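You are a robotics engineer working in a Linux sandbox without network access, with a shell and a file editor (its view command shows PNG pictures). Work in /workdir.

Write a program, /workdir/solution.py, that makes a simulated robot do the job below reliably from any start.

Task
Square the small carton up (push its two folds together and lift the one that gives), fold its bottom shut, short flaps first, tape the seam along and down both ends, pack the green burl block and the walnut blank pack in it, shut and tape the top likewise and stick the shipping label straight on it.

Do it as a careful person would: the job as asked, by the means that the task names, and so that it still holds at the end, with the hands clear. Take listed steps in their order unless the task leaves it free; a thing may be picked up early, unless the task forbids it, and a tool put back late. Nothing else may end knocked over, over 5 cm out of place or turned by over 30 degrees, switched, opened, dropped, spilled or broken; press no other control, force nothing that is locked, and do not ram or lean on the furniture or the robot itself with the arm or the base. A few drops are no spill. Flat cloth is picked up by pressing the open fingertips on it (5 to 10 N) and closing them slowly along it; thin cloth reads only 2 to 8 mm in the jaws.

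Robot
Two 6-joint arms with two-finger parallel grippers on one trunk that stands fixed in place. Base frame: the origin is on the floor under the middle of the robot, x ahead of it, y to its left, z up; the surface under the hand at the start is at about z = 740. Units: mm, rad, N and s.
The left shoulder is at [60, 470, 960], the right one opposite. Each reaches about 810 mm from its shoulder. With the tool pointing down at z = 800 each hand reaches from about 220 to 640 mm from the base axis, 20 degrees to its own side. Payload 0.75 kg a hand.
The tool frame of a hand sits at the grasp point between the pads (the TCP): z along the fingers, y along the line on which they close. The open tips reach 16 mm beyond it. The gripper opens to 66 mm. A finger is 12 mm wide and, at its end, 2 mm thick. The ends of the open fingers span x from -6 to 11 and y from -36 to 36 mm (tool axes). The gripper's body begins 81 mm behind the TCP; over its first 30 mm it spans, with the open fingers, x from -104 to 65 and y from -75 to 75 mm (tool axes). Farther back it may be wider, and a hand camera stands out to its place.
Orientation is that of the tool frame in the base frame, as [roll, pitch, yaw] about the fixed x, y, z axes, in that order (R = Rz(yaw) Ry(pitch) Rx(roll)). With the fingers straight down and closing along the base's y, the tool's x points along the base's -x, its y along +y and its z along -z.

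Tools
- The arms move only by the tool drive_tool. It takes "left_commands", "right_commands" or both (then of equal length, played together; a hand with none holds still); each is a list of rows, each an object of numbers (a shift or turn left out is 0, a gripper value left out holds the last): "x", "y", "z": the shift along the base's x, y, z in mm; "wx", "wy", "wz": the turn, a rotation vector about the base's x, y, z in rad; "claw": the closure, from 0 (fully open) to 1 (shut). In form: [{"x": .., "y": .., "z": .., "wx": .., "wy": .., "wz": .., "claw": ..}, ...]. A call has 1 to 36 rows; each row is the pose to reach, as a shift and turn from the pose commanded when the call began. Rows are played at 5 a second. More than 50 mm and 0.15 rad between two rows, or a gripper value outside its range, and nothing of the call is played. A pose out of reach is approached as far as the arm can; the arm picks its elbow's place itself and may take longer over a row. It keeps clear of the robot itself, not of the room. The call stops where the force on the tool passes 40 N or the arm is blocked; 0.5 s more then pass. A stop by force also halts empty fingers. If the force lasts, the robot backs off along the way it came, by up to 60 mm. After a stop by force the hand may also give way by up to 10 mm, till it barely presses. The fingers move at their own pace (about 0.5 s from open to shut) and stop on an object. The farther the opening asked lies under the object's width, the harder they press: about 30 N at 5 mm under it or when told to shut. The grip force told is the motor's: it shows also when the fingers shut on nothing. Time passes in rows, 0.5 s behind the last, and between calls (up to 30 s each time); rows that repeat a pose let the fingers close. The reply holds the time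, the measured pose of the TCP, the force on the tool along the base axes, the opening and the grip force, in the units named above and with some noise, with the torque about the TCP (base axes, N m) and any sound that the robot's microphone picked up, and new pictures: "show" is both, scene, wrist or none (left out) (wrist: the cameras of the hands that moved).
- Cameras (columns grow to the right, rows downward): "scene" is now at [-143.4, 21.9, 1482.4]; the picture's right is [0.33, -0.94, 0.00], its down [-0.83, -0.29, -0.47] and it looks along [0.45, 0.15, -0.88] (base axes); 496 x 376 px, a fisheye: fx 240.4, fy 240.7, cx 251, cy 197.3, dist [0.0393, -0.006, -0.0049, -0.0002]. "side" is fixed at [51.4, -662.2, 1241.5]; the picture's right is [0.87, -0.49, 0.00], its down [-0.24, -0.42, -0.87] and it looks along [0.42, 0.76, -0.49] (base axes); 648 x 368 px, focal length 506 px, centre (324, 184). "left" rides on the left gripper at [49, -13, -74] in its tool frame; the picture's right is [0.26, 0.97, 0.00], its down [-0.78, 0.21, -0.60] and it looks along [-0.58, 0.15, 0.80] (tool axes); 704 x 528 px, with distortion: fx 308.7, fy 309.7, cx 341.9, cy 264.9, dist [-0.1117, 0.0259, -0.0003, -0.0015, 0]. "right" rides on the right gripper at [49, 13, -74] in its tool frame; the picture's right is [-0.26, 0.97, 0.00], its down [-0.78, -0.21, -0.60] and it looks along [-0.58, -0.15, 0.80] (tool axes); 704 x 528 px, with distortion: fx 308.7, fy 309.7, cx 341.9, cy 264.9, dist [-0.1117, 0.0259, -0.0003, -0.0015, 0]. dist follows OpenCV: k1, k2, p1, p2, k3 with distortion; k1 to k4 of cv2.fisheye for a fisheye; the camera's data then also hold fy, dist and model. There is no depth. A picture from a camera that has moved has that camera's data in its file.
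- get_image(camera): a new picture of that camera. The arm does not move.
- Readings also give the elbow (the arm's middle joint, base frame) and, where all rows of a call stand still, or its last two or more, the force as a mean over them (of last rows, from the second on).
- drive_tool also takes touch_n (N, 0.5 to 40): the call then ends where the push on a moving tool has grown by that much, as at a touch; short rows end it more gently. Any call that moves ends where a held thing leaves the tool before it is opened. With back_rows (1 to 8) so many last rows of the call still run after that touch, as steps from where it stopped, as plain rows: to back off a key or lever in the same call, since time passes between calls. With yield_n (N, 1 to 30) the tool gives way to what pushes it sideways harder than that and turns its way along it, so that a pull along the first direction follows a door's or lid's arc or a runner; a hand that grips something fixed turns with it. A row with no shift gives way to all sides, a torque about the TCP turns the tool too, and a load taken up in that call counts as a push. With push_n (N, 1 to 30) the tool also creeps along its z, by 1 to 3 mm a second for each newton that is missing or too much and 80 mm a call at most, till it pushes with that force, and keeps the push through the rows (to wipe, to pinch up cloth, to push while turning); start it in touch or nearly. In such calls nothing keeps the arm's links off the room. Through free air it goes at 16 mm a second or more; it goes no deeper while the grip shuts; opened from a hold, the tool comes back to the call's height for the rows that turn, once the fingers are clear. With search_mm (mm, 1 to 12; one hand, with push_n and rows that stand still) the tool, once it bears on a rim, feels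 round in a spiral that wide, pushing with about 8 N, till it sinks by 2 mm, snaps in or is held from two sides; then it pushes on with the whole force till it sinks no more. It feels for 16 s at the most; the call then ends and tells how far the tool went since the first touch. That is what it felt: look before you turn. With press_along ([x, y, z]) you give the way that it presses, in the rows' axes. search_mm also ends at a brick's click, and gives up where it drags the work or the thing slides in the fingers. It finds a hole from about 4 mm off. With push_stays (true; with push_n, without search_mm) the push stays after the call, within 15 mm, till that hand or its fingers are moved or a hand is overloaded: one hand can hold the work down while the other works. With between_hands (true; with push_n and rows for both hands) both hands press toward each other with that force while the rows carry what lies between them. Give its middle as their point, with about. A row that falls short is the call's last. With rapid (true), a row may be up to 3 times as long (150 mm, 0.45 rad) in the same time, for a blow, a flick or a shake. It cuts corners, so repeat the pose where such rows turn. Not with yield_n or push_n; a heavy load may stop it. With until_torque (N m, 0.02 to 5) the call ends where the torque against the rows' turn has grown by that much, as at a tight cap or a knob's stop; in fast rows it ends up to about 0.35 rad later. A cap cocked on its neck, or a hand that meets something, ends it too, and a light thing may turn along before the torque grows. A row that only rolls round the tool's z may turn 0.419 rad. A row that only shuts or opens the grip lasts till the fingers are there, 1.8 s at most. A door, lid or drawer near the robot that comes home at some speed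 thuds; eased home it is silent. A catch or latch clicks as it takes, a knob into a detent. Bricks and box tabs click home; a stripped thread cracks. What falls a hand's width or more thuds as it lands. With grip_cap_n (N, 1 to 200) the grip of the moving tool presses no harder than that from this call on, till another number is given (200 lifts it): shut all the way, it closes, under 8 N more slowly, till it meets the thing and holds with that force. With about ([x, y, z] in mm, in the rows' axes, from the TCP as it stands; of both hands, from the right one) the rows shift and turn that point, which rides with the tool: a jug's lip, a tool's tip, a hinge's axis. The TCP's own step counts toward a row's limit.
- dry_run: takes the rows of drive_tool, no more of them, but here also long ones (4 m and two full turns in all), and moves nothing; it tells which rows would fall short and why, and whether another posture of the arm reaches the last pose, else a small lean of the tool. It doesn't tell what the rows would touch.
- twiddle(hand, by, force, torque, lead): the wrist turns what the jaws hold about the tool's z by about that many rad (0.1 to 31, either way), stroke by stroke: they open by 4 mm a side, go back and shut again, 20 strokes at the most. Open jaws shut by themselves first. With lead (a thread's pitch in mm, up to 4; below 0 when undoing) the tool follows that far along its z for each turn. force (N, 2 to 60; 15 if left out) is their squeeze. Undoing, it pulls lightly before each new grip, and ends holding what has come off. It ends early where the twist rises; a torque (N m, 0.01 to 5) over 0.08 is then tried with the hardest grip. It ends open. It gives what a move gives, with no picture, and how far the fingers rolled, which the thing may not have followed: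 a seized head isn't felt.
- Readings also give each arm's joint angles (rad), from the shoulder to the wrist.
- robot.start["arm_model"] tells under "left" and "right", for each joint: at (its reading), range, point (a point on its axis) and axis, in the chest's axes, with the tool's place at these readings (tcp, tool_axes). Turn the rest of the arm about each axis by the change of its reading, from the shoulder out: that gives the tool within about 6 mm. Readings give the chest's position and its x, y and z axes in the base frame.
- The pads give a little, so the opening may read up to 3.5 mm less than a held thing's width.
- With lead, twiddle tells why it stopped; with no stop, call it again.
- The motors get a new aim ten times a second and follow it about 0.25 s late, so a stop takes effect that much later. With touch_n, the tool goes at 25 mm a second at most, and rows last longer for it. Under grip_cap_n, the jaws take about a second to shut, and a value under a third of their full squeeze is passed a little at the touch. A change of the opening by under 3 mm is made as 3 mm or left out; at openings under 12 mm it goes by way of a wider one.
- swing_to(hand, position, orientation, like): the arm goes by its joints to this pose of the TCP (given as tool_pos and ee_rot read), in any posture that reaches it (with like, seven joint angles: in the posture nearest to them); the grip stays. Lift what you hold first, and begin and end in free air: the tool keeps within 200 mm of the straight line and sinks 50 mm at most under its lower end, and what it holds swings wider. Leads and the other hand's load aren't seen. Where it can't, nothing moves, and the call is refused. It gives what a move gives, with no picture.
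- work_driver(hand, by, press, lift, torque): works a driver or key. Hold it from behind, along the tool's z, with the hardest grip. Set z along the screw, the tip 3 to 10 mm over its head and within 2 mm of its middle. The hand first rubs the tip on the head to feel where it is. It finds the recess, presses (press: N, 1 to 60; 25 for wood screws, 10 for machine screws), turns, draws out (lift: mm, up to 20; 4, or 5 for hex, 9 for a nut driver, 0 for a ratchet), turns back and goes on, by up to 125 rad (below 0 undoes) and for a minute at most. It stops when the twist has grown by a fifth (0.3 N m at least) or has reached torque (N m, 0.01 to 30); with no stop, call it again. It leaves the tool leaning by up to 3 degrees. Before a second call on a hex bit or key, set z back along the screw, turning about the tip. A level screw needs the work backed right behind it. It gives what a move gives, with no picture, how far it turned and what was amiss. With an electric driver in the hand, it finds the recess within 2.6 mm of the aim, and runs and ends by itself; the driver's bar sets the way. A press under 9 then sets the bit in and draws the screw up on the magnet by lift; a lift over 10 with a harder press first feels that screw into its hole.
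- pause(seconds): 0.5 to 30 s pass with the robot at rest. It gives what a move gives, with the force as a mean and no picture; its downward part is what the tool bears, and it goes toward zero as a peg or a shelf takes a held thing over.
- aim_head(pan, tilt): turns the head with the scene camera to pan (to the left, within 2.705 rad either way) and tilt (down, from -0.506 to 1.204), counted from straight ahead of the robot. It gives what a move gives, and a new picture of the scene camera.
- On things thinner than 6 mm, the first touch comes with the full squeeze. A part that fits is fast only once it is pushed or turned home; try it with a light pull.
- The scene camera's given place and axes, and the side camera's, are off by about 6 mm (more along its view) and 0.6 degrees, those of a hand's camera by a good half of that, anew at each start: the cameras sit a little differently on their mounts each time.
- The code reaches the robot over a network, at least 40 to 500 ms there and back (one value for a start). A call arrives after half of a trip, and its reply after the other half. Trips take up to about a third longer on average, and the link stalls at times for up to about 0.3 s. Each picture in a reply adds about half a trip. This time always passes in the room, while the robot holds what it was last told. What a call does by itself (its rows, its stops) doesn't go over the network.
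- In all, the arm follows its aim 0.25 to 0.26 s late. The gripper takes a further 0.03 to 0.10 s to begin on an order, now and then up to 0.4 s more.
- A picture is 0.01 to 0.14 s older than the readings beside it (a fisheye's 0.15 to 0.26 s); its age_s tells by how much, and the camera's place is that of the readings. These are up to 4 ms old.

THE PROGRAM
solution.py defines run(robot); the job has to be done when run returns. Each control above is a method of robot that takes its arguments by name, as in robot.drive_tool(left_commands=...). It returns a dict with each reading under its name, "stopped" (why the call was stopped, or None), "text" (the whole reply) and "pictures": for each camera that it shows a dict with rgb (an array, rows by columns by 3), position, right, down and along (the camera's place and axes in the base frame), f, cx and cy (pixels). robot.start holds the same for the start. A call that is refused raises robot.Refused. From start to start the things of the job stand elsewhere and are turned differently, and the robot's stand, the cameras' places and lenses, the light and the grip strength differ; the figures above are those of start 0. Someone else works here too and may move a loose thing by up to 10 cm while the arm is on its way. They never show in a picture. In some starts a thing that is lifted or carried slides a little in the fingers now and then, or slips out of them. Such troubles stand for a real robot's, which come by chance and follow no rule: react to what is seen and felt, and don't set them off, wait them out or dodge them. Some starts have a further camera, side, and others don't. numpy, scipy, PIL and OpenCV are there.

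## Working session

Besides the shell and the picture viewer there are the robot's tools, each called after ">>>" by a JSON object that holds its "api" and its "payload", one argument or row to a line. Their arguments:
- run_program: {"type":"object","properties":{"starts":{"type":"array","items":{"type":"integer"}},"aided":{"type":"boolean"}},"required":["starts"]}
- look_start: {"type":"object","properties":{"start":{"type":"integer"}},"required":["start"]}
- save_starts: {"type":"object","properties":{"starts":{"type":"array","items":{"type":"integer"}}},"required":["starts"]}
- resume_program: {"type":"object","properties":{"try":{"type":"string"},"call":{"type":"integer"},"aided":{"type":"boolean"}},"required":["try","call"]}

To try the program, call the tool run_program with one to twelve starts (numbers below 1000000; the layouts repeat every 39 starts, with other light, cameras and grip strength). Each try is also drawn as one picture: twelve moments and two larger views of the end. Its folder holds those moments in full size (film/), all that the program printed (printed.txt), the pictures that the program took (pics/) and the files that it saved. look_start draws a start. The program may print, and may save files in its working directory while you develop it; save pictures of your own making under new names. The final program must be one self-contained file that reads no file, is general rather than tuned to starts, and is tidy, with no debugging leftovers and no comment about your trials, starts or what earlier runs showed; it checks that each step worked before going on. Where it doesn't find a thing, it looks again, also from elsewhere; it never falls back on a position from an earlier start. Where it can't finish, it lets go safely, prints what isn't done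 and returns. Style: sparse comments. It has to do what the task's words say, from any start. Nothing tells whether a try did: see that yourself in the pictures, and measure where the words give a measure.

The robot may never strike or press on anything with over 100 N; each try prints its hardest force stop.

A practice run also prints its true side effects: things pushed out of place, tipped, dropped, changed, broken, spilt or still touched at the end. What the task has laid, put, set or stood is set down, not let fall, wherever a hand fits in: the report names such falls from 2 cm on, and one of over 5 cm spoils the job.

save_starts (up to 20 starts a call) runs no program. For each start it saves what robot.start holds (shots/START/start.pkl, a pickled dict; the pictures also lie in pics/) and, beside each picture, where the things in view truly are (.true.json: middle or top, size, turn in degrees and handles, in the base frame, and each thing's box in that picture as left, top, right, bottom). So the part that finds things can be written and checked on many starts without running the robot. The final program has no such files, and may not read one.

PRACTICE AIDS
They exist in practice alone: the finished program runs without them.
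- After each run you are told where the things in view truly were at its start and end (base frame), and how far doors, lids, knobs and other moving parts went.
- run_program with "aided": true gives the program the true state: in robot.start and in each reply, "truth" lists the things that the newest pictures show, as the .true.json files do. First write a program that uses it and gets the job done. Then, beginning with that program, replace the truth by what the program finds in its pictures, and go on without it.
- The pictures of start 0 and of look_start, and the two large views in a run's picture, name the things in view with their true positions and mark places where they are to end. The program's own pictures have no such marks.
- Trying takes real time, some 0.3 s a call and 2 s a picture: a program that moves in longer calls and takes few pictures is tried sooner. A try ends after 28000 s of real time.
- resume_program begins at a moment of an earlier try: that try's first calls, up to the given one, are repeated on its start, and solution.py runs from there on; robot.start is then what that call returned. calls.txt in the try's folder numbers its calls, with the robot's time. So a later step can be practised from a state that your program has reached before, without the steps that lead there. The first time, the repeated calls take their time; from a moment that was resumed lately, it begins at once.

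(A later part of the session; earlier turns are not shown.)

```bash
cd /workdir && cat src/a_core.py src/b_robot.py
```

```text
import math

import cv2
import numpy as np
from scipy import ndimage
from scipy.optimize import least_squares
from scipy.spatial.transform import Rotation

X, Y, Z = np.eye(3)
DOWN = np.diag([-1.0, 1.0, -1.0])


class Failed(Exception):
    pass


def vec(*a):
    return np.array(a, float)


def unit(v):
    return np.asarray(v, float) / np.linalg.norm(v)


def rot(axis, deg):
    return Rotation.from_rotvec(unit(axis) * math.radians(deg)).as_matrix()


def rotvec(R):
    return Rotation.from_matrix(R).as_rotvec()


def from_rotvec(w):
    return Rotation.from_rotvec(w).as_matrix()


def pose(p=(0, 0, 0), R=np.eye(3)):
    T = np.eye(4)
    T[:3, :3], T[:3, 3] = R, p
    return T


def inv(T):
    return pose(-T[:3, :3].T @ T[:3, 3], T[:3, :3].T)


def apply(T, p):
    return np.asarray(p, float) @ T[:3, :3].T + T[:3, 3]


def shifted(T, d):
    return pose(T[:3, 3] + d, T[:3, :3])


def blend(A, B, s):
    w = rotvec(B[:3, :3] @ A[:3, :3].T)
    return pose(A[:3, 3] + s * (B[:3, 3] - A[:3, 3]), from_rotvec(s * w) @ A[:3, :3])


def gap(A, B):
    return np.linalg.norm(B[:3, 3] - A[:3, 3]), np.linalg.norm(rotvec(B[:3, :3] @ A[:3, :3].T))


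def aim(z, x):
    """Tool axes with the fingers along z and the camera's side as near to x as can be."""
    z = unit(z)
    y = unit(np.cross(z, x))
    return np.column_stack([np.cross(y, z), y, z])


def ry(a):
    c, s = math.cos(a), math.sin(a)
    return np.array([[c, 0, s], [0, 1, 0], [-s, 0, c]])


def rz(a):
    c, s = math.cos(a), math.sin(a)
    return np.array([[c, -s, 0], [s, c, 0], [0, 0, 1]])


UPPER, CRANK, FORE, HAND = 305.9, 0.196, 300.0, 199.8
Q_LOW = vec(-3.05, -1.81, 0.035, -3.05, -1.83, -3.05)
Q_HIGH = vec(3.05, 1.22, 3.10, 3.05, 2.19, 3.05)
SIGN = {"left": -1, "right": 1}


def shoulder(side):
    return vec(60, -470 * SIGN[side], 960)


def forward(side, q, joints=False):
    s = SIGN[side]
    R = rz(s * q[0])
    elbow = shoulder(side) + R @ ry(q[1] + CRANK) @ Z * UPPER
    R = R @ ry(q[1] + q[2])
    wrist = elbow + R[:, 2] * FORE
    R = R @ rz(s * q[3]) @ ry(q[4]) @ rz(s * q[5])
    T = pose(wrist + R[:, 2] * HAND, R)
    return (T, elbow, wrist) if joints else T


def inverse(side, T):
    """The joint sets, elbow up, that put the tool at T, whatever the joints' ranges."""
    s = SIGN[side]
    w = T[:3, 3] - T[:3, 2] * HAND - shoulder(side)
    c = (w @ w - UPPER ** 2 - FORE ** 2) / (2 * UPPER * FORE)
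    if abs(c) >= 1:
        return []
    bend = math.acos(c)
    waist = math.atan2(w[1], w[0])
    q1 = math.atan2(math.hypot(w[0], w[1]), w[2]) - math.atan2(FORE * math.sin(bend), UPPER + FORE * c) - CRANK
    q2 = bend + CRANK
    M = (rz(waist) @ ry(q1 + q2)).T @ T[:3, :3]
    out = []
    for k in (1, -1):
        q3 = math.atan2(k * M[1, 2], k * M[0, 2])
        q5 = math.atan2(k * M[2, 1], -k * M[2, 0])
        out.append(vec(s * waist, q1, q2, s * q3, k * math.acos(np.clip(M[2, 2], -1, 1)), s * q5))
    return out


def nearest(side, T, q):
    """The joints that follow on from q when the tool goes to T."""
    sets = inverse(side, T)
    for p in sets:
        p[[3, 5]] = q[[3, 5]] + (p[[3, 5]] - q[[3, 5]] + math.pi) % (2 * math.pi) - math.pi
    return min(sets, key=lambda p: np.abs(p - q).sum()) if sets else None


def margin(q):
    return min((q - Q_LOW).min(), (Q_HIGH - q).min(), q[2] - CRANK - 0.15)


def ease(side, poses):
    """How far from the joints' ends and from a straight wrist a path stays at best, and the joints to begin it with."""
    fine = poses[:1]
    for A, B in zip(poses, poses[1:]):
        n = math.ceil(max(gap(A, B)[0] / 40, gap(A, B)[1] / 0.15, 1))
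        fine += [blend(A, B, (k + 1) / n) for k in range(n)]
    best = (-9.0, None)
    for start in inverse(side, poses[0]):
        q, worst = start, 0.3
        for T in fine:
            new = nearest(side, T, q)
            if new is None:
                return -9.0, None
            worst, q = min(worst, margin(new), 0.8 - np.abs(new - q).max()), new
        best = max(best, (worst - 0.02 * abs(start[3]), start), key=lambda b: b[0])
    return best


def posture(side, *poses):
    score, q = ease(side, list(poses))
    if score < -0.08:
        raise Failed(f"the {side} hand can't reach {poses[-1][:3, 3].round()}")
    return q


class Camera:
    def __init__(self, picture, T=None):
        self.rgb = picture["rgb"]
        self.T = pose(picture["position"], np.column_stack([picture[k] for k in ("right", "down", "along")]))
        u, _, vt = np.linalg.svd(self.T[:3, :3])
        self.T[:3, :3] = u @ vt
        if T is not None:
            self.T = T
        self.K = np.array([[picture["f"], 0, picture["cx"]], [0, picture.get("fy", picture["f"]), picture["cy"]], [0, 0, 1.0]])
        self.fisheye = picture.get("model") == "fisheye"
        self.dist = np.array(picture.get("dist", np.zeros(5)), float)

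    def pixels(self, p):
        """Pixels of points given in the camera's own frame."""
        z = np.maximum(p[..., 2], 1e-3)
        x, y = p[..., 0] / z, p[..., 1] / z
        r2 = x * x + y * y
        d = self.dist
        if self.fisheye:
            r = np.sqrt(r2) + 1e-9
            t = np.arctan(r)
            k = t * (1 + d[0] * t ** 2 + d[1] * t ** 4 + d[2] * t ** 6 + d[3] * t ** 8) / r
            u, v = x * k, y * k
        else:
            m = np.minimum(r2, 3.0)
            k = 1 + d[0] * m + d[1] * m ** 2 + d[4] * m ** 3
            u = x * k + 2 * d[2] * x * y + d[3] * (m + 2 * np.minimum(x * x, 3))
            v = y * k + d[2] * (m + 2 * np.minimum(y * y, 3)) + 2 * d[3] * x * y
        return np.stack([self.K[0, 0] * u + self.K[0, 2], self.K[1, 1] * v + self.K[1, 2]], -1)

    def project(self, p):
        return self.pixels(apply(inv(self.T), p))

    def rays(self, px):
        px = np.asarray(px, float).reshape(-1, 1, 2)
        if self.fisheye:
            n = cv2.fisheye.undistortPoints(px, self.K, self.dist)
        else:
            n = cv2.undistortPointsIter(px, self.K, self.dist, None, None, (cv2.TERM_CRITERIA_COUNT, 20, 0))
        d = np.column_stack([n.reshape(-1, 2), np.ones(len(px))]) @ self.T[:3, :3].T
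        return d / np.linalg.norm(d, axis=1, keepdims=True)

    def on_plane(self, px, point, normal=Z):
        d, o = self.rays(px), self.T[:3, 3]
        return o + d * (((point - o) @ normal) / (d @ normal))[:, None]


STIFFNESS = vec(90, 207, 225, 75, 140, 18)
SAG = vec(0, 10, 10.5, 0, 0, 0) / 1000
PLAY = vec(4.5, 6.5, 7, 5, 3.5, 4) / 1000
NO_FORCE = np.zeros(3)


def row(base, T, claw):
    d = T[:3, 3] - base[:3, 3]
    w = rotvec(T[:3, :3] @ base[:3, :3].T)
    out = dict(zip(("x", "y", "z", "wx", "wy", "wz"), map(float, (*d, *w))))
    if claw is not None:
        out["claw"] = float(claw)
    return out


def along_path(poses, p):
    """The pose on a path that lies nearest to the point p."""
    best = []
    for A, B in zip(poses, poses[1:]):
        d = B[:3, 3] - A[:3, 3]
        best.append(blend(A, B, np.clip((p - A[:3, 3]) @ d / max(d @ d, 1e-9), 0, 1)))
    return min(best, key=lambda T: np.linalg.norm(T[:3, 3] - p))


class Arm:
    """goal is where the tool is meant to be; cmd is what the soft joints are told so that it gets there."""

    def __init__(self, rig, side):
        self.rig, self.side = rig, side
        self.cmd = self.goal = self.read
        self.effort, self.trend = NO_FORCE, np.zeros(6)
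        self.carry()

    def carry(self, weight=0.0, middle=(0, 0, 0), point=(0, 0, 0)):
        """What the hand holds: its weight and middle, and the point where efforts act (tool frame)."""
        self.weight, self.points = weight, np.array([middle, point], float)

    @property
    def read(self):
        r = self.rig.last
        return pose(r[self.side + "_tool_pos"], Rotation.from_euler("xyz", r[self.side + "_ee_rot"]).as_matrix())

    @property
    def q(self):
        return np.delete(np.array(self.rig.last[self.side + "_joint angles"], float), 2)

    @property
    def opening(self):
        return self.rig.last[self.side + "_finger_gap"]

    @property
    def force(self):
        return np.array(self.rig.last[self.side + "_contact_force"], float)

    def command(self, q, effort, trend):
        loads, torque = np.array([Z * self.weight, effort]), 0
        if loads.any():
            p = apply(forward(self.side, q), self.points)
            torque = vec(*(np.sum((apply(forward(self.side, q + d), self.points) - p) * loads) * 10 for d in np.eye(6) * 1e-4))
        return forward(self.side, q - SAG + PLAY * trend + torque / STIFFNESS)

    def gave_up(self, cmd):
        """After lagging far behind, the robot drops its command; the motors' force tells whether it has."""
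        felt = self.command(self.q, -self.force - Z * self.weight, 0)[:3, 3] - forward(self.side, self.q - SAG)[:3, 3]
        told = cmd[:3, 3] - self.read[:3, 3]
        return math.hypot(*told[:2]) > 18 and felt[:2] @ told[:2] < 0.35 * told[:2] @ told[:2]

    def commands(self, steps):
        q, out = nearest(self.side, self.goal, self.q), []
        q = self.q if q is None else q
        for T, effort in steps:
            new = nearest(self.side, T, q)
            if new is None or margin(new) < -0.05:
                raise Failed(f"the {self.side} hand can't reach {T[:3, 3].round()}")
            self.trend, q = np.clip(self.trend + (new - q) / 0.004, -1, 1), new
            out.append(self.command(q, effort, self.trend))
        return out


class Rig:
    def __init__(self, robot):
        self.robot, self.last = robot, robot.start
        self.left, self.right = Arm(self, "left"), Arm(self, "right")

    def call(self, name, **args):
        reply = getattr(self.robot, name)(**args)
        if "left_tool_pos" in reply:
            self.last = reply
        return reply

    def play(self, commands, gaps, **options):
        """Send lists of commanded poses of equal length; returns why it was stopped, or None."""
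        arms = list(commands)
        rows = {a: [] for a in arms}
        for i in range(len(commands[arms[0]])):
            at = {a: rows[a][-1] if rows[a] else a.cmd for a in arms}
            n = max(1, *(math.ceil(max(d / 49, w / 0.147)) for d, w in (gap(at[a], commands[a][i]) for a in arms)))
            for a in arms:
                rows[a] += [blend(at[a], commands[a][i], (k + 1) / n) for k in range(n)]
        total = len(rows[arms[0]])
        size = math.ceil(total / math.ceil(total / 36))
        claws = {a: 1 - g / 66 for a, g in gaps.items() if g is not None}
        for i in range(0, total, size):
            lists = {a.side + "_commands": [row(a.cmd, T, claws.get(a)) for T in rows[a][i:i + size]] for a in arms}
            reply = self.call("drive_tool", **lists, **options)
            stop = reply["stopped"] or ""
            for a in arms:
                played = [a.cmd] + rows[a][i:i + size]
                if "row's line" in stop:
                    a.cmd = along_path(played, a.read[:3, 3])
                elif stop or any(key.startswith(a.side + " hand") and "reach" in key for key in reply):
                    a.cmd = a.read
                else:
                    a.cmd = a.read if a.gave_up(played[-1]) else played[-1]
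            if stop:
                return stop

    def drive(self, paths, gaps={}, efforts={}, speed=150.0, spin=0.6, hold=0, **options):
        """Take the tools through lists of poses while they exert forces (one for all poses, or one for each)."""
        arms = list(paths)
        steps = {a: [] for a in arms}
        at = {a: (a.goal, a.effort) for a in arms}
        for i in range(len(paths[arms[0]])):
            to = {a: (paths[a][i], np.broadcast_to(efforts.get(a, NO_FORCE), (len(paths[a]), 3))[i]) for a in arms}
            n = 1
            for a in arms:
                d, w = gap(at[a][0], to[a][0])
                ramp = np.linalg.norm(to[a][1] - at[a][1]) / 4
                n = max(n, math.ceil(max(d / min(speed / 5, 40), w / min(spin / 5, 0.125), ramp) - 1e-6))
            for a in arms:
                steps[a] += [(blend(at[a][0], to[a][0], s), at[a][1] + s * (to[a][1] - at[a][1])) for s in np.arange(1, n + 1) / n]
            at = to
        commands = {a: a.commands(steps[a] + steps[a][-1:] * hold) for a in arms}
        stop = self.play(commands, gaps, **options)
        for a in arms:
            a.goal, a.effort = (a.read, NO_FORCE) if stop else at[a]
        return stop

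    def push(self, paths, gaps={}, efforts={}, **options):
        """Like drive, for fingers that only push: losing touch is no reason to stop."""
        for _ in range(4):
            stop = self.drive(paths, gaps, efforts, **options)
            if not stop or "left the tool" not in stop:
                return stop
            paths = {a: p[-1:] for a, p in paths.items()}
            efforts = {a: np.reshape(f, (-1, 3))[-1] for a, f in efforts.items()}

    def go(self, arm, *poses, opening=None, effort=NO_FORCE, **options):
        return self.drive({arm: list(poses) or [arm.goal]}, {arm: opening}, {arm: effort}, **options)

    def travel(self, targets, gaps={}, speed=200.0):
        """Go by the joints to poses in free air, each in the plainest posture or in a given one."""
        paths = {}
        for a, T in targets.items():
            start = nearest(a.side, a.goal, a.q)
            end = T if np.ndim(T) == 1 else posture(a.side, T)
            paths[a] = [forward(a.side, start + s * (end - start)) for s in np.linspace(0, 1, 9)[1:]]
        return self.drive(paths, gaps, speed=speed)

    def swing(self, arm, T, like=None):
        q = nearest(arm.side, T, arm.q if like is None else like)
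        if q is None:
            raise Failed(f"the {arm.side} hand can't reach {T[:3, 3].round()}")
        arm.trend = np.clip((q - arm.q) / 0.004, -1, 1)
        cmd = arm.command(q, NO_FORCE, arm.trend)
        reply = self.call("swing_to", hand=arm.side, position=[float(a) for a in cmd[:3, 3]],
                          orientation=[float(a) for a in Rotation.from_matrix(cmd[:3, :3]).as_euler("xyz")],
                          like=[float(a) for a in np.insert(q, 2, 0)])
        arm.cmd, arm.goal = (arm.read, arm.read) if reply["stopped"] else (cmd, T)
        arm.effort = NO_FORCE
        return reply["stopped"]

    def picture(self, name):
        return self.robot.get_image(camera=name)["pictures"][name]
```

```bash
cd /workdir && cat src/c_carton.py src/e_moves.py
```

```text
TABLE = 740.0
LONG, SHORT, DEEP, FLAP, CARD = 220.0, 150.0, 101.0, 76.0, 3.6
LYING = np.array([[0, 0, 1], [1, 0, 0], [0, 1, 0.0]])


def panels(angle=90.0, upper=(0, 0, 0, 0), lower=(0, 0, 0, 0)):
    """Pose and half sizes of the walls, the upper and the lower flaps, each four in the order -y, +x, +y, -x.

    The carton's frame has x along the seam and z along the tube; a panel's z points outward."""
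    a = math.radians(angle)
    d = vec(-math.cos(a), math.sin(a), 0) * SHORT / 2
    corners = [-X * LONG / 2 - d, X * LONG / 2 - d, X * LONG / 2 + d, -X * LONG / 2 + d]
    walls, flaps = [], {1: [], -1: []}
    for i in range(4):
        p, q = corners[i], corners[(i + 1) % 4]
        along, half = unit(q - p), np.linalg.norm(q - p) / 2
        out, reach = np.cross(along, Z), DEEP / 2 - CARD * (i % 2)
        walls.append((pose((p + q) / 2 + out * CARD / 2, np.column_stack([along, Z, out])), vec(half, reach, CARD / 2)))
        for s, bends in ((1, upper), (-1, lower)):
            b = math.radians(bends[i])
            up, face = s * Z * math.cos(b) - out * math.sin(b), out * math.cos(b) + s * Z * math.sin(b)
            middle = (p + q) / 2 + s * Z * reach + up * FLAP / 2 + face * CARD / 2
            flaps[s].append((pose(middle, np.column_stack([np.cross(up, face), up, face])), vec(half - 3, FLAP / 2, CARD / 2)))
    return walls + flaps[1] + flaps[-1]


def tilted(side, tilt, turn=0):
    """Fingers leaning in from the arm's own side. Turn 0 closes along y, 90 has the camera outside, -90 inside."""
    s = SIGN[side]
    return rot(X, s * tilt) @ rot(Z, s * turn) @ DOWN


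def tip(p, R, offset=(0, 0, 16)):
    return pose(np.asarray(p, float) - R @ np.asarray(offset, float), R)


def drag(rig, C, D):
    """Slide the flat carton from the pose C to D under both hands."""
    L, R = rig.left, rig.right
    spots = {L: tip((0, 40, 10), tilted("left", 30, -90)), R: tip((0, -170, 12), tilted("right", 20, 90))}
    rig.travel({a: shifted(C @ T, Z * 120) for a, T in spots.items()}, {L: 40, R: 40})
    rig.drive({a: [shifted(C @ T, Z * 12)] for a, T in spots.items()})
    rig.push({a: [C @ T] for a, T in spots.items()}, efforts={L: -7 * Z, R: -7 * Z}, speed=40)
    way = [blend(C, D, s) for s in np.linspace(0, 1, 6)[1:]]
    pull = unit(D[:3, 3] - C[:3, 3] + 1e-6) * 4
    rig.push({a: [W @ T for W in way] for a, T in spots.items()}, efforts={L: pull - 7 * Z, R: pull - 7 * Z}, speed=80, spin=0.4)
    rig.push({a: [shifted(D @ T, Z * 70)] for a, T in spots.items()})


def fold_at(deg):
    """The right fold in the flat carton's frame when the walls stand at deg, and the way from it to the left fold."""
    a = math.radians(deg)
    p = vec(0, -LONG / 2 - SHORT * math.cos(a), CARD + SHORT * math.sin(a))
    return p, unit(vec(0, LONG / 2, CARD) - p)


def crack_open(rig, C, effort=30):
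    """Push the folds together and lift the right one. Returns the left hand's poses as a stop, or None if it slipped."""
    L, R = rig.left, rig.right
    ey, edges = C[:3, 1], {L: vec(3.5, 0, 16), R: vec(-3.5, 0, 16)}

    def left(y, z, tilt=26):
        return C @ tip((0, y, z), tilted("left", tilt, -90), edges[L])

    def right(y, z, tilt=17):
        return C @ tip((0, y, z), tilted("right", tilt, 90), edges[R])

    def places():
        return [apply(inv(C), apply(a.read, edges[a])) for a in (L, R)]

    rig.travel({L: left(122, 90), R: right(-277, 90)}, {L: 40, R: 40})
    rig.drive({L: [left(122, 12)], R: [right(-277, 12)]})
    for a in (L, R):
        rig.go(a, shifted(a.goal, -25 * Z), touch_n=4)
    rig.push({L: [L.goal], R: [R.goal]}, efforts={L: -12 * Z, R: -4 * Z})
    l, r = places()
    rig.push({R: [right(-240, r[2])]}, efforts={R: 4 * ey - 3 * Z}, speed=30)
    l[1], r[1] = (p[1] for p in places())
    rig.push({L: [left(*l[1:])], R: [right(*r[1:])]}, efforts={L: -effort * ey - 14 * Z, R: effort * ey - 3 * Z}, speed=25)
    state(rig, 'pressed')
    if L.force @ ey < 10 or R.force @ ey > -10:
        return None
    angles = [8, 14, 22, 32, 42, 50]
    forces = [effort, effort, 24, 20, 18, 18]
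    start = fold_at(2)[0]
    arc = {t: right(*(r + fold_at(t)[0] - start)[1:], 17 - 0.3 * t) for t in angles}
    rig.push({L: [left(*l[1:])] * 6, R: list(arc.values())},
             efforts={L: [-f * ey - 12 * Z for f in forces], R: [f * C[:3, :3] @ fold_at(t)[1] for t, f in zip(angles, forces)]}, speed=45)
    snap(rig, 'arc', ('scene',))
    rig.push({L: [left(*l[1:])] * 3, R: [arc[32], arc[22], arc[14]]}, efforts={L: [-f * ey - 10 * Z for f in (10, 6, 3)], R: [f * ey for f in (10, 6, 0)]}, speed=80)
    rig.push({L: [left(*l[1:], 37)], R: [shifted(arc[14], -35 * ey)]}, efforts={L: -10 * Z})
    return left(*l[1:], 37), l[1] - LONG / 2


def fork(C, deg, width=40, back=0):
    """The right hand with a finger on either side of the raised fold."""
    tilt = np.interp(deg, (95, 140), (40, 22))
    t, a = math.radians(tilt), math.radians(max(deg, 90 - tilt))
    upper = fold_at(deg)[0] + vec(0, width * (math.cos(t) + math.sin(t) / math.tan(a)) - 3, CARD)
    return C @ tip(upper, tilted("right", tilt), (0, width / 2, 16 + back))


def raise_walls(rig, C, stop):
    L, R = rig.left, rig.right
    ey = C[:3, 1]
    rig.go(R, shifted(R.goal, 40 * Z))
    rig.travel({R: shifted(fork(C, 17, back=55), -10 * ey)}, {R: 40})
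    rig.go(R, shifted(fork(C, 17), -10 * ey), speed=60)
    snap(rig, 'forked', ('scene',))
    angles = [17, 22, 30, 45, 60, 75, 90]
    forces = [6, 12, 13, 14, 14, 13, 12]
    rig.push({L: [stop] * 7, R: [fork(C, t) for t in angles]},
             efforts={L: [-0.6 * f * ey - 12 * Z for f in forces], R: [f * C[:3, :3] @ fold_at(t)[1] for t, f in zip(angles, forces)]}, speed=70)
    snap(rig, 'up', ('scene',))
    rig.push({R: [fork(C, 93)]}, efforts={R: 7 * ey - 20 * Z}, speed=40)
    snap(rig, 'down', ('scene',))
    rig.push({L: [stop, shifted(stop, 25 * ey + 6 * Z), shifted(stop, 50 * ey + 70 * Z), shifted(stop, 190 * ey + 170 * Z)]})
    snap(rig, 'left out', ('scene',))


def overbend(rig, C, angle):
    R, ey = rig.right, C[:3, 1]
    angles = np.linspace(100, angle, 5)
    rig.push({R: [fork(C, t) for t in angles]}, efforts={R: [5 * ey - np.interp(t, (100, 120), (18, 12)) * Z for t in angles]}, speed=60, hold=3)
    snap(rig, 'over', ('scene',))
    rig.push({R: [fork(C, t) for t in np.linspace(angle, 80, 6)[1:]] + [fork(C, 80, back=60)]}, speed=80)


def tumble(rig, start, end, width, top, sense=1, low=0, squeeze=16):
    """Squeeze the carton between both hands and tip it over by a quarter turn about y.

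    start and end are level frames midway between the fingertips; low tells at which of them the hands lie flat."""
    L, R = rig.left, rig.right
    way = []
    for s in np.linspace(0, 1, 7):
        way.append(blend(start, end, s) @ pose(R=rot(Y, 90 * (s - low) * sense)))
    way = way[:1] + [shifted(W, (top - W[2, 3]) * Z) for W in way] + [shifted(way[-1], -3 * Z)]
    paths, inward = {}, {}
    for a in (L, R):
        hand = tip((0, -SIGN[a.side] * width / 2, 0), tilted(a.side, 80, 90))
        paths[a], inward[a] = [W @ hand for W in way], np.array([SIGN[a.side] * W[:3, 1] for W in way])
    rig.travel({a: posture(a.side, shifted(p[0], -50 * inward[a][0] + 110 * Z), *p) for a, p in paths.items()}, {L: 50, R: 50})
    rig.drive({a: [shifted(p[0], -25 * inward[a][0])] for a, p in paths.items()})
    rig.push({a: p[:1] for a, p in paths.items()}, speed=50)
    rig.push({a: p[:1] for a, p in paths.items()}, efforts={a: squeeze * f[0] for a, f in inward.items()})
    snap(rig, 'squeezed', ('scene',))
    rig.push({a: p[1:5] for a, p in paths.items()}, efforts={a: squeeze * f[1:5] for a, f in inward.items()}, speed=120)
    snap(rig, 'half', ('scene',))
    rig.push({a: p[5:-1] for a, p in paths.items()}, efforts={a: squeeze * f[5:-1] for a, f in inward.items()}, speed=120)
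    snap(rig, 'turned', ('scene', 'side'))
    rig.push({a: p[-1:] for a, p in paths.items()}, efforts={a: squeeze * f[-1] for a, f in inward.items()}, speed=50)
    snap(rig, 'set', ('scene',))
    rig.push({a: [a.goal, shifted(a.goal, -25 * f[-1]), shifted(a.goal, -70 * f[-1] + 110 * Z)] for a, f in inward.items()})


def leaning(toward, tilt, camera=-X):
    """Tool axes with the wrist leaning by tilt toward a level direction."""
    return aim(-(Z * math.cos(math.radians(tilt)) + unit(toward) * math.sin(math.radians(tilt))), camera)


def easiest(side, *choices):
    return max(choices, key=lambda path: ease(side, path)[0])


def on_flap(B, out, deg, r, off=0.0):
    """A point on the outer face of the flap of the wall that looks out (a base axis), when it is folded in by deg."""
    out = B[:3, :3].T @ out
    long = abs(out[1]) > abs(out[0])
    out = np.sign(out[int(long)]) * (Y if long else X)
    b = math.radians(deg)
    hinge = out * (SHORT if long else LONG) / 2 - Z * (0 if long else CARD)
    up, face = Z * math.cos(b) - out * math.sin(b), out * math.cos(b) + Z * math.sin(b)
    return apply(B, hinge + up * r + face * CARD + out * off)


def squared(B):
    """The carton's level axes, taken so that they lie nearest to the base's."""
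    return rot(Z, (math.degrees(math.atan2(B[1, 0], B[0, 0])) + 45) % 90 - 45)


def swivel(rig, A, B, flare=0):
    """Turn the standing carton from A to B by the long flap on its -y side. The frames lie level with the hinges."""
    R = rig.right
    way = [A] + [shifted(blend(A, B, s), 6 * Z) for s in np.linspace(0, 1, 7)] + [B]
    hinge = pose((0, -SHORT / 2 - CARD / 2, 0), rot(X, flare))
    grips = [hinge @ pose(52 * Z, rot(Z, turn) @ DOWN) for turn in (0, 180)]
    path = easiest("right", *([A @ G @ pose(-60 * Z)] + [W @ G for W in way] + [B @ G @ pose(-60 * Z)] for G in grips))
    rig.travel({R: posture("right", *path)}, {R: 60})
    rig.go(R, path[1], speed=100)
    rig.go(R, opening=0, hold=5, grip_cap_n=20)
    snap(rig, 'gripped', ('scene',))
    rig.go(R, *path[2:-1], speed=100)
    rig.go(R, opening=50, hold=3)
    rig.go(R, path[-1])


def flap_paths(rig, B, steps, width, pad=1, shift=0):
    """Both hands' ways for pushing the flaps to the left and right with the outer (1) or the inner (-1) finger's pad.

    A step holds the flap's angle, the radius of the touch, a distance off the flap and the tool's tilt."""
    paths, axes = {}, squared(B)
    for a in (rig.left, rig.right):
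        s = SIGN[a.side]
        for slant in (0, 10, 20, 30):
            paths[a] = [tip(on_flap(B, -s * Y, *step[:3]) + axes @ X * shift, axes @ tilted(a.side, step[3]) @ rot(Y, -slant), (0, -s * pad * width / 2, 16))
                        for step in steps]
            if ease(a.side, paths[a])[0] > 0.2:
                break
    return paths


def spread_flaps(rig, B):
    steps = [(0, 115, -16, 25), (0, 56, -16, 25)] + [(5 - t, 56, 0, 25 + t / 10) for t in (10, 30, 55, 80, 100)] + [(-55, 60, 0, 32), (-30, 125, 0, 30)]
    paths = flap_paths(rig, B, steps, 44, -1)
    rig.travel({a: posture(a.side, *p) for a, p in paths.items()}, {a: 44 for a in paths})
    rig.push({a: p[1:-2] for a, p in paths.items()}, speed=80, hold=3)
    snap(rig, 'spread', ('scene',))
    rig.push({a: p[-2:] for a, p in paths.items()})


def fold_short_flaps(rig, B):
    steps = ((0, 110, 15, 24), (0, 56, 15, 24), (0, 56, 0, 24), (25, 56, 0, 24), (50, 54, 0, 24), (75, 50, 0, 24),
             (100, 46, 0, 24), (120, 44, 0, 20), (142, 44, 0, 16), (100, 46, 0, 24), (20, 90, 0, 24))
    paths = flap_paths(rig, B, steps, 36, shift=8)
    rig.travel({a: posture(a.side, *p) for a, p in paths.items()}, {a: 36 for a in paths})
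    rig.push({a: p[1:5] for a, p in paths.items()}, speed=80)
    snap(rig, 'short50', ('scene',))
    rig.push({a: p[5:7] for a, p in paths.items()}, speed=80)
    snap(rig, 'short100', ('scene',))
    rig.push({a: p[7:9] for a, p in paths.items()}, speed=80, hold=3)
    snap(rig, 'short140', ('scene', 'side'))
    rig.push({a: p[9:] for a, p in paths.items()})


def fold_long_flaps(rig, B):
    steps = ((0, 110, 15, 28), (0, 56, 15, 28), (0, 56, 0, 28), (25, 56, 0, 30), (50, 52, 0, 36), (72, 46, 0, 42), (92, 40, 0, 44))
    paths = flap_paths(rig, B, steps, 30)
    rig.travel({a: posture(a.side, *p) for a, p in paths.items()}, {a: 30 for a in paths})
    rig.push({a: p[1:5] for a, p in paths.items()}, speed=80)
    snap(rig, 'long50', ('scene',))
    rig.push({a: p[5:] for a, p in paths.items()}, speed=80)
    rig.push({a: p[-1:] for a, p in paths.items()}, efforts={a: -8 * Z for a in paths}, hold=2)
    snap(rig, 'long90', ('scene', 'side'))


def straddle(rig, B, x=-68):
    """Hold both long flaps down with the left hand; the right one lets go."""
    L, R = rig.left, rig.right
    toward = rot(Z, -20) @ -X
    axes = squared(B) @ leaning(toward, 28, toward)
    finger = vec(0, 35 * np.sign(axes[:, 1] @ B[:3, 1]), 16)
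    way = [tip(on_flap(B, Y, deg, r, off) + B[:3, 0] * (x + 12), axes, finger) for deg, r, off in ((30, 50, 40), (35, 50, 5), (55, 47, 0), (75, 44, 0), (90, 42, 0))]
    rig.push({L: [L.goal, shifted(L.goal, 35 * Z + 20 * B[:3, 1]), shifted(L.goal, 85 * Z + 25 * B[:3, 1])]})
    rig.travel({L: posture("left", *way)}, {L: 66})
    rig.push({L: way[1:]}, speed=60)
    rig.push({L: way[-1:]}, efforts={L: -14 * Z})
    rig.push({R: [R.goal, shifted(R.goal, 60 * Z - 60 * B[:3, 1])]})


ROLLER, ROLLER_R = vec(141.5, -50.5, 29), 12.0
GUN_GRIP = pose((-38, -17, 33), rot(Y, -45) @ rot(Z, 180) @ DOWN)


def turn_gun(rig, A, B):
    R, G = rig.right, pose((-40, -17, 33), DOWN)
    way = [shifted(A @ G, 80 * Z), A @ G] + [shifted(blend(A @ G, B @ G, s), 4 * Z) for s in np.linspace(0, 1, 7)] + [B @ G, shifted(B @ G, 80 * Z)]
    rig.travel({R: posture("right", shifted(way[0], 60 * Z), *way)}, {R: 50})
    rig.go(R, *way[:2])
    rig.go(R, opening=0, hold=4, grip_cap_n=200)
    rig.go(R, *way[2:-1], effort=2 * Z)
    rig.go(R, opening=50, hold=2)
    rig.go(R, way[-1])


def raising(A, G):
    """The hand's way from the lying gun to the hanging one. The nose stays on the table while it would else sink in the jaws."""
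    nose, way = apply(A, (150, -17, 0)), []
    for deg in np.linspace(0, 90, 10):
        W = pose(nose, rot(A[:3, 1], deg)) @ pose(-nose) @ A @ G
        way.append(shifted(W, ((A @ G)[:3, 3] - W[:3, 3]) * (0.7, 0.7, 0) + Z * max(deg - 55, 0) * 1.5))
    return way


def take_gun(rig, A):
    R, way = rig.right, raising(A, GUN_GRIP)
    rig.travel({R: posture("right", shifted(way[0], 80 * Z), *way)}, {R: 50})
    rig.go(R, way[0])
    rig.go(R, opening=0, hold=4, grip_cap_n=200)
    R.carry(3)
    rig.go(R, *way[1:7], speed=100)
    R.carry(5, *apply(inv(GUN_GRIP), [(20, 0, 29), ROLLER]))
    rig.go(R, *way[7:], shifted(way[-1], 130 * Z))


def gun_at(B, G, x, z, lean, y=0.0):
    """The tool's pose with the gun's roller at x, y, z over the shut carton and its handle leaning toward the far end."""
    axes = rot(Y, lean) @ np.column_stack([-Z, X, -Y])
    return B @ pose(vec(x, y, z + CARD) - axes @ ROLLER, axes) @ G


def put_gun(rig, A, G):
    R, way = rig.right, raising(A, G)
    rig.go(R, shifted(way[-1], 130 * Z), *way[:6:-1])
    R.carry(3)
    rig.go(R, *way[6::-1], speed=100)
    R.carry()
    rig.go(R, shifted(way[0], -2 * Z))
    rig.go(R, opening=50, hold=2)
    rig.go(R, shifted(way[0], 80 * Z))
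```

```bash
cd /workdir && cat src/dev.py ex/gunlib.py ex/i9.py ex/j3.py mk.sh p.sh lib.py
```

```text
import pickle, json
np.set_printoptions(precision=1, suppress=True, linewidth=200)
LOG = []
import builtins
_OUT = []
def print(*a):
    _OUT.append(' '.join(str(x) for x in a))
SEEN = {}
def tstr(r):
    out = []
    for t in r.get('truth', []):
        n = t['name']
        if n.startswith('small carton ') and 'now' in t:
            if t['now'] not in (0, 178): out.append('%s=%.1f' % (''.join(w[0] for w in n.split()[2:]) if 'back' not in n else 'K' + ''.join(w[0] for w in n.split()[3:]), t['now']))
        elif n in ('small carton', 'red tape gun', 'shipping label') or 'tape' in n:
            if n != 'small carton' and SEEN.get(n) == (t['centre'], t['yaw'], t['tilt']): continue
            SEEN[n] = (t['centre'], t['yaw'], t['tilt'])
            out.append('%s%s y%d t%d;' % (n.split()[-1], [int(a) for a in t['centre']], t['yaw'], t['tilt']))
    return ' '.join(sorted(out))
class Spy:
    def __init__(self, robot):
        self.r, self.start, self.Refused, self.n = robot, robot.start, robot.Refused, 0
        self.truth = {t['name']: t for t in robot.start.get('truth', [])}
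        self.fresh = robot.start
        self.last = robot.start
    def __getattr__(self, name):
        f = getattr(self.r, name)
        def g(**a):
            r = f(**a)
            self.n += 1
            self.fresh = r
            if 'left_tool_pos' in r: self.last = r
            for t in r.get('truth', []): self.truth[t['name']] = t
            LOG.append(dict(n=self.n, name=name, args=a, reply={k: v for k, v in r.items() if k != 'pictures'},
                            pics={c: {k: v for k, v in p.items() if k != 'rgb'} for c, p in r.get('pictures', {}).items()}))
            if r.get('stopped'): print('  [%d] STOPPED %s' % (self.n, r['stopped'][:95]))
            for k in r:
                if 'sound' in k or 'heard' in k or 'short' in k: print('  [%d] %s: %s' % (self.n, k, r[k]))
            return r
        return g
def state(rig, tag=''):
    s = '[%d t=%.0f] %s' % (rig.robot.n, rig.last['time_s'], tag)
    for a in (rig.left, rig.right):
        s += ' | %s p%s e%s F%s g%.0f' % (a.side[0].upper(), a.read[:3, 3].round().astype(int), (a.read[:3, 3] - a.goal[:3, 3]).round().astype(int), a.force.round().astype(int), a.opening)
    print(s)
def snap(rig, tag='', cams=('side',)):
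    try:
        seen(rig, tag, cams)
    except Exception:
        print('      ', tstr(rig.robot.fresh))
def run(robot):
    rig = Rig(Spy(robot))
    try:
        experiment(rig)
    except Exception:
        import traceback
        print(traceback.format_exc()[-700:])
    finally:
        open('out.txt', 'w').write('\n'.join(_OUT) + '\n')
        pickle.dump(LOG, open('log.pkl', 'wb'))

CAM0 = {'right': pose([49, 13, -74], np.column_stack([[-0.26, 0.97, 0], [-0.78, -0.21, -0.60], [-0.58, -0.15, 0.80]])),
       'left': pose([49, -13, -74], np.column_stack([[0.26, 0.97, 0], [-0.78, 0.21, -0.60], [-0.58, 0.15, 0.80]]))}
for _T in CAM0.values():
    _u, _, _vt = np.linalg.svd(_T[:3, :3]); _T[:3, :3] = _u @ _vt
def dev_view(side, target, d, dist, up=None, off=22):
    """tool pose so that the camera looks at target from direction d (target above the fingers in the picture)"""
    d = unit(d)
    best = None
    for roll in ([0] if up is not None else range(0, 360, 15)):
        C = pose(np.array(target) + d * dist, aim(-d, np.cross(up if up is not None else Z + 0.01 * X, d)) @ rot(Z, roll) @ rot(X, -off))
        T = C @ inv(CAM0[side])
        for q in inverse(side, T)[:1]:
            low = min(apply(T, [[x, y, z] for x in (-104, 65) for y in (-75, 75) for z in (-81, -111)] + [[0, 36, 16], [0, -36, 16]])[:, 2])
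            sc = min(margin(q), 0.3) - 0.1 * abs(q[3]) - 0.03 * abs(q[5]) + min(low - 800, 0) / 100
            if best is None or sc > best[0]: best = (sc, T, q, low)
    return best
def flat_frame(rig):
    t = rig.robot.truth['small carton']
    return pose([t['centre'][0], t['centre'][1], 740], rot(Z, t['yaw'] + 90))
def theta(rig):
    rig.picture('scene')
    for t in rig.robot.fresh.get('truth', []):
        if t['name'] == 'small carton left wall': return t['now']
        if t['name'] == 'small carton back wall': return 180 - t['now']
    return -1
def sync(rig, arm, d=(0, 0, 0)):
    rig.swing(arm, shifted(arm.read, d), like=arm.q)
def gun_frame(rig):
    t = rig.robot.truth['red tape gun']
    return pose([t['centre'][0], t['centre'][1], 740], rot(Z, t['yaw']))
def gun(rig, cams=('right', 'scene', 'side')):
    for cam in cams:
        rig.picture(cam)
        for t in rig.robot.fresh.get('truth', []):
            if t['name'] == 'red tape gun':
                return 'gun(%s) c%s yaw%d tilt%d h%s z%s' % (cam, np.array(t['centre']).astype(int), t['yaw'], t['tilt'], np.array(t['handles'][0]).astype(int), np.array(t['foot_top_z']).astype(int))
    return 'gun unseen'
NAMES = ['front', 'left', 'back', 'right']
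def true_box(rig, cams=('scene',), show=True):
    """pose of the carton (z to its top), wall angle, flap angles from the truth"""
    seen = {}
    for c in cams:
        rig.picture(c)
        seen.update({t['name']: t for t in rig.robot.fresh.get('truth', [])})
    T = rig.robot.truth
    get = lambda n, d=0: T['small carton ' + n]['now'] if 'small carton ' + n in T else d
    ang = next((seen['small carton %s wall' % n]['now'] if n != 'back' else 180 - seen['small carton back wall']['now'] for n in NAMES[1:] if 'small carton %s wall' % n in seen), get('left wall', 90))
    up, lo = [get(n + ' top flap') for n in NAMES], [get(n + ' bottom flap') for n in NAMES]
    names = ['small carton'] + ['small carton %s wall' % n for n in NAMES[1:]] + ['small carton %s %s flap' % (n, e) for e in ('top', 'bottom') for n in NAMES]
    pairs = [(P[0][:3, 3], seen[n]['centre']) for n, P in zip(names, panels(ang, up, lo)) if n in seen]
    A, B = (np.array(a, float) for a in zip(*pairs))
    Rm = Rotation.align_vectors(B - B.mean(0), A - A.mean(0))[0].as_matrix()
    F = pose(B.mean(0) - Rm @ A.mean(0), Rm)
    if show:
        f = lambda e: ' '.join('%.0f' % seen[n]['now'] if n in seen else '-' for n in ['small carton %s %s flap' % (k, e) for k in NAMES])
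        print('      box', F[:3, 3].round().astype(int), 'x', (Rm[:, 0] * 100).round().astype(int), 'z', (Rm[:, 2] * 100).round().astype(int), 'ang %.1f' % ang, 'bot', f('bottom'), 'top', f('top'), 'n%d res %.1f' % (len(A), np.abs(apply(F, A) - B).max()))
    return F, ang
def level(F):
    """the level frame at F's origin whose x is the nearest to the base's x among F's horizontal axes"""
    best = max((s * F[:3, i] for i in range(3) for s in (1, -1)), key=lambda v: v[0])
    return pose(F[:3, 3], rot(Z, math.degrees(math.atan2(best[1], best[0]))))
def seen(rig, tag='', cams=('scene',)):
    state(rig, tag)
    return true_box(rig, cams)
def rim(F, near=X):
    """level frame at the upper hinges, x along the seam"""
    x = F[:3, 0] * np.sign(F[:3, 0] @ near)
    return pose(F[:3, 3] + Z * DEEP / 2, rot(Z, math.degrees(math.atan2(x[1], x[0]))))
def watch(rig, target, d, dist, off=20, side='left'):
    b = dev_view(side, target, d, dist, off=off)
    rig.swing(getattr(rig, side), b[1], like=b[2])
def grip_true(rig):
    t = rig.robot.truth['red tape gun']
    c, h = np.array(t['centre'], float), np.array(t['handles'][0], float)
    Rm = Rotation.align_vectors([unit(h - c), -rig.right.read[:3, 1]], [unit(vec(-94, -17, 0)), Y], weights=[10, 1])[0].as_matrix()
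    G = pose(c - Rm @ vec(0, 0, 29), Rm)
    return G, inv(G) @ rig.right.read
def gsnap(rig, tag, cams=('scene',)):
    F, ang = true_box(rig, cams, show=False)
    B = rim(F)
    G, rel = grip_true(rig)
    W = inv(B) @ G
    R = rig.right
    r = rig.last
    print('[%d] %s: box %s %.1f | roller %s lean %.0f roll %.0f | grip %s phi %.0f pry %.0f g%.1f | e%s F%s M%s' % (rig.robot.n, tag, B[:2, 3].round().astype(int), math.degrees(math.atan2(B[1, 0], B[0, 0])),
        (apply(W, ROLLER) - CARD * Z).round().astype(int), math.degrees(math.atan2(-W[0, 0], -W[2, 0])), math.degrees(math.asin(W[1, 0])), rel[:3, 3].round().astype(int), math.degrees(math.atan2(rel[0, 2], -rel[2, 2])),
        math.degrees(math.asin(rel[0, 1])), R.opening, (B[:3, :3].T @ (R.read[:3, 3] - R.goal[:3, 3])).round().astype(int), (B[:3, :3].T @ R.force).round().astype(int), (B[:3, :3].T @ r['right_moment'] * 100).round().astype(int)))
    return B, rel
def holding(rig):
    rig.right.carry(5, *apply(inv(GUN_GRIP), [(20, 0, 29), ROLLER]))
def adopt(arm, effort):
    arm.cmd = arm.command(arm.q, effort, 0); arm.effort = effort
def experiment(rig):
    L, R = rig.left, rig.right
    holding(rig)
    sync(rig, R)
    adopt(L, -14 * Z)
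    B, G = gsnap(rig, 'above', ('scene', 'side'))
    ex = B[:3, 0]
    P = lambda x, z, lean: gun_at(B, G, x, z, lean)
    N = 7
    rig.go(R, P(142, -10, 12), P(134, -55, 12), speed=100)
    gsnap(rig, 'off wall')
    rig.go(R, P(126, -55, 12), speed=30)
    rig.go(R, effort=-N * ex)
    gsnap(rig, 'pressed')
    rig.go(R, P(126, -20, 12), effort=-N * ex, speed=30)
    gsnap(rig, 'wall')
    rig.go(R, P(124, 22, 10), effort=-N * ex, speed=30)
    gsnap(rig, 'over', ('scene', 'left'))
    rig.drive({R: [P(108, 20, 10), P(104, 12, 10)]}, efforts={R: [-2 * ex, -N * Z - 2 * ex]}, speed=30)
    gsnap(rig, 'on top')
    rig.go(R, P(10, 12, 10), effort=-N * Z - 2 * ex, speed=50)
    B1, G1 = gsnap(rig, 'half', ('scene', 'left', 'side'))
    side = tip(apply(B1, (0, 58, CARD)), tilted('left', 42, -90))
    rig.go(L, L.goal, shifted(L.goal, 25 * Z + 10 * Y - 15 * ex))
    rig.go(L, shifted(side, 40 * Z + 25 * Y - 50 * ex), opening=40)
    rig.go(L, shifted(side, 10 * Z), side, speed=60)
    rig.go(L, effort=-14 * Z)
    gsnap(rig, 'left aside', ('scene', 'side'))
    rig.drive({R: [P(-95, 12, 5)]}, efforts={R: -N * Z - 2 * ex}, speed=50)
    gsnap(rig, 'near end', ('scene',))
    rig.drive({R: [P(-108, 12, -25), P(-122, 10, -50), P(-134, 4, -62)]}, efforts={R: [-N * Z - 2 * ex, -4 * Z - 2 * ex, -2 * Z]}, speed=30)
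    gsnap(rig, 'corner', ('scene', 'side'))
    rig.drive({R: [P(-127, -8, -62), P(-126, -55, -62)]}, efforts={R: N * ex - 2 * Z}, speed=30)
    gsnap(rig, 'near wall', ('scene', 'side'))
def experiment(rig):
    L, R = rig.left, rig.right
    holding(rig)
    adopt(L, -14 * Z)
    sync(rig, R)
    B, G = gsnap(rig, 'now', ('scene', 'side'))
    ex = B[:3, 0]
    P = lambda x, z, lean: gun_at(B, G, x, z, lean)
    rig.go(R, P(-134, -10, -64), P(-126, -10, -64), speed=30)
    gsnap(rig, 'touch')
    for k, f in enumerate((5, 7, 9, 11, 13, 15, 17)):
        rig.go(R, effort=f * ex)
        rig.go(R, P(-126, -18 - 8 * k, -64), effort=f * ex, speed=20)
        gsnap(rig, 'N %d' % f)
    rig.go(R, P(-127, -66, -42), P(-135, -66, -26), effort=8 * ex, speed=30, spin=0.4)
    gsnap(rig, 'tilted')
    rig.go(R, P(-175, -66, -26), speed=40)
    rig.go(R, P(-185, 40, -25), gun_at(B, G, -100, 60, 0, -200))
    gsnap(rig, 'away', ('scene', 'side'))
#!/bin/bash
# mk.sh experiment.py : builds solution.py from src/[a-c]_*.py + dev.py + experiment
cd /workdir; cat src/?_*.py src/dev.py "$@" > solution.py; python3 -m py_compile solution.py
#!/bin/bash
grep -v '^\s*$' $(/workdir/last.sh)out.txt | grep -v "force on the tool changed" | cut -c1-${1:-220}
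import json, pickle, glob, sys
exec(open('/workdir/src/a_core.py').read())
from PIL import Image, ImageDraw
np.set_printoptions(precision=1, suppress=True, linewidth=200)
def load(png):
    d = json.load(open(png[:-4] + '.json'))
    d = d.get('camera', d) if isinstance(d.get('camera'), dict) else d
    d['rgb'] = np.array(Image.open(png).convert('RGB'))
    return d
def ortho(cam, T, u0, u1, v0, v1, s=2.0, grid=20):
    us, vs = np.arange(u0, u1, 1 / s), np.arange(v1, v0, -1 / s)
    U, V = np.meshgrid(us, vs)
    px = cam.project(apply(T, np.stack([U, V, 0 * U], -1))).astype(np.float32)
    im = Image.fromarray(cv2.remap(cam.rgb, px[..., 0], px[..., 1], cv2.INTER_CUBIC))
    d = ImageDraw.Draw(im)
    if grid:
        for u in range(int(math.ceil(u0 / grid)) * grid, int(u1), grid):
            for v in range(int(math.ceil(v0 / grid)) * grid, int(v1), grid):
                x, y = (u - u0) * s, (v1 - v) * s
                d.line([x - 2, y, x + 2, y], fill=(0, 255, 255)); d.line([x, y - 2, x, y + 2], fill=(0, 255, 255))
            d.text(((u - u0) * s - 8, 0), str(u), fill=(255, 255, 0))
        for v in range(int(math.ceil(v0 / grid)) * grid, int(v1), grid): d.text((0, (v1 - v) * s - 5), str(v), fill=(255, 255, 0))
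    return im
def stack(ims, out, cols=1):
    W, H = max(i.width for i in ims), max(i.height for i in ims)
    M = Image.new('RGB', (W * cols, H * ((len(ims) + cols - 1) // cols)))
    for k, i in enumerate(ims): M.paste(i, (k % cols * W, k // cols * H))
    M.save(out)
```

```bash
cd /workdir && cat t2.py t3.py | head -80; ls -la runs | tail -5; ls runs/*060* | head; cat ex/j2.py; tail -5 runs/*060*/*/calls.txt 2>/dev/null | cut -c1-200; cat last.sh lg.py
```

```text
for f in ('a_core','c_carton','e_moves'): exec(open('src/%s.py'%f).read())
exec(open('ex/gunlib.py').read())
np.set_printoptions(precision=2, suppress=True, linewidth=200)
def path(B, G):
    P=lambda x,z,l: gunpose(apply(B,(x,0,z+CARD)),l,-B[:3,0],G)
    return [P(140,25,5),P(130,-60,15),P(126,20,10),P(0,12,10),P(-100,12,0),P(-126,12,-54),P(-126,-60,-54),P(-126,-60,-35)]
for top in (917,845):
 for phi in (35,45):
  G=grip(phi,-40)@FLIP
  for c in ((350,-60),(350,-130),(400,-60),(400,-130),(400,-200)):
    out=[]
    for yaw in (-10,-15,-20,-25,-30,-35):
        B=pose((*c,top),rot(Z,yaw))
        steps = ((0, 110, 15, 28), (0, 56, 15, 28), (50, 52, 0, 36), (92, 40, 0, 44))
        class rig: 
            class left: side='left'
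            class right: side='right'
        ps=flap_paths(rig,B,steps,30)
        out.append('%d:%5.2f/%5.2f'%(yaw,ease('right',path(B,G))[0],ease('left',ps[rig.left])[0]))
    print(top,phi,c,' '.join(out))
for f in ('a_core','c_carton','e_moves'): exec(open('src/%s.py'%f).read())
np.set_printoptions(precision=2, suppress=True, linewidth=200)
B=pose((385,-100,917),rot(Z,-25))
for yaw in (-100,-125,-150):
    way=raising(pose((440, -540, 740), rot(Z, yaw)),GUN_GRIP)
    G=GUN_GRIP
    full=[shifted(way[0],80*Z)]+way+[shifted(way[-1],130*Z),gun_at(B,G,135,35,5),gun_at(B,G,126,-55,12),gun_at(B,G,0,12,10),gun_at(B,G,-132,6,-62),gun_at(B,G,-126,-55,-62)]
    print(yaw, ease('right',way), ease('right',full))
drwxr-xr-x  4 agent agent 4096 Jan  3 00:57 056_start32
drwxr-xr-x  4 agent agent 4096 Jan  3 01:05 057_start32
drwxr-xr-x  4 agent agent 4096 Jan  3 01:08 058_start32
drwxr-xr-x  4 agent agent 4096 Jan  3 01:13 059_start32
drwxr-xr-x  4 agent agent 4096 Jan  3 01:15 060_start32
calls.txt
film
film.png
log.pkl
out.txt
pics
printed.txt
solution.py
def experiment(rig):
    L, R = rig.left, rig.right
    holding(rig)
    sync(rig, R); sync(rig, L)
    B, G = gsnap(rig, 'now', ('scene', 'side'))
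    rig.go(L, shifted(L.goal, 150 * Y + 80 * Z))
    rig.go(R, gun_at(B, G, -185, 40, -25), gun_at(B, G, -100, 60, 0, -150))
    put_gun(rig, pose((440, -540, 740), rot(Z, -125)), G)
    print(gun(rig))
    rig.go(R, shifted(R.goal, 150 * Z))
    watch(rig, apply(B, (113, 0, -40)), B[:3, :3] @ vec(0.8, -0.6, 0.5), 190, side='right')
    rig.picture('right')
    rig.go(R, shifted(R.goal, 100 * Z - 150 * Y))
    watch(rig, apply(B, (-113, 0, -40)), B[:3, :3] @ vec(-1, 0.3, 0.6), 200)
    rig.picture('left'); rig.picture('scene')
#!/bin/bash
ls -d /workdir/runs/*/ | tail -1
import pickle,sys,subprocess,numpy as np
d=subprocess.getoutput('./last.sh') if len(sys.argv)<4 else sys.argv[3]
for e in pickle.load(open(d+'/log.pkl','rb')):
    r=e['reply']
    if int(sys.argv[1])<=e['n']<=int(sys.argv[2]) and e['name']!='get_image':
        f=lambda k:str(np.round(r[k]).astype(int).tolist()).replace(',','')
        print(e['n'],e['name'][:5],'L',f('left_tool_pos'),f('left_contact_force'),'R',f('right_tool_pos'),f('right_contact_force'),(r.get('stopped') or '')[:30])
```

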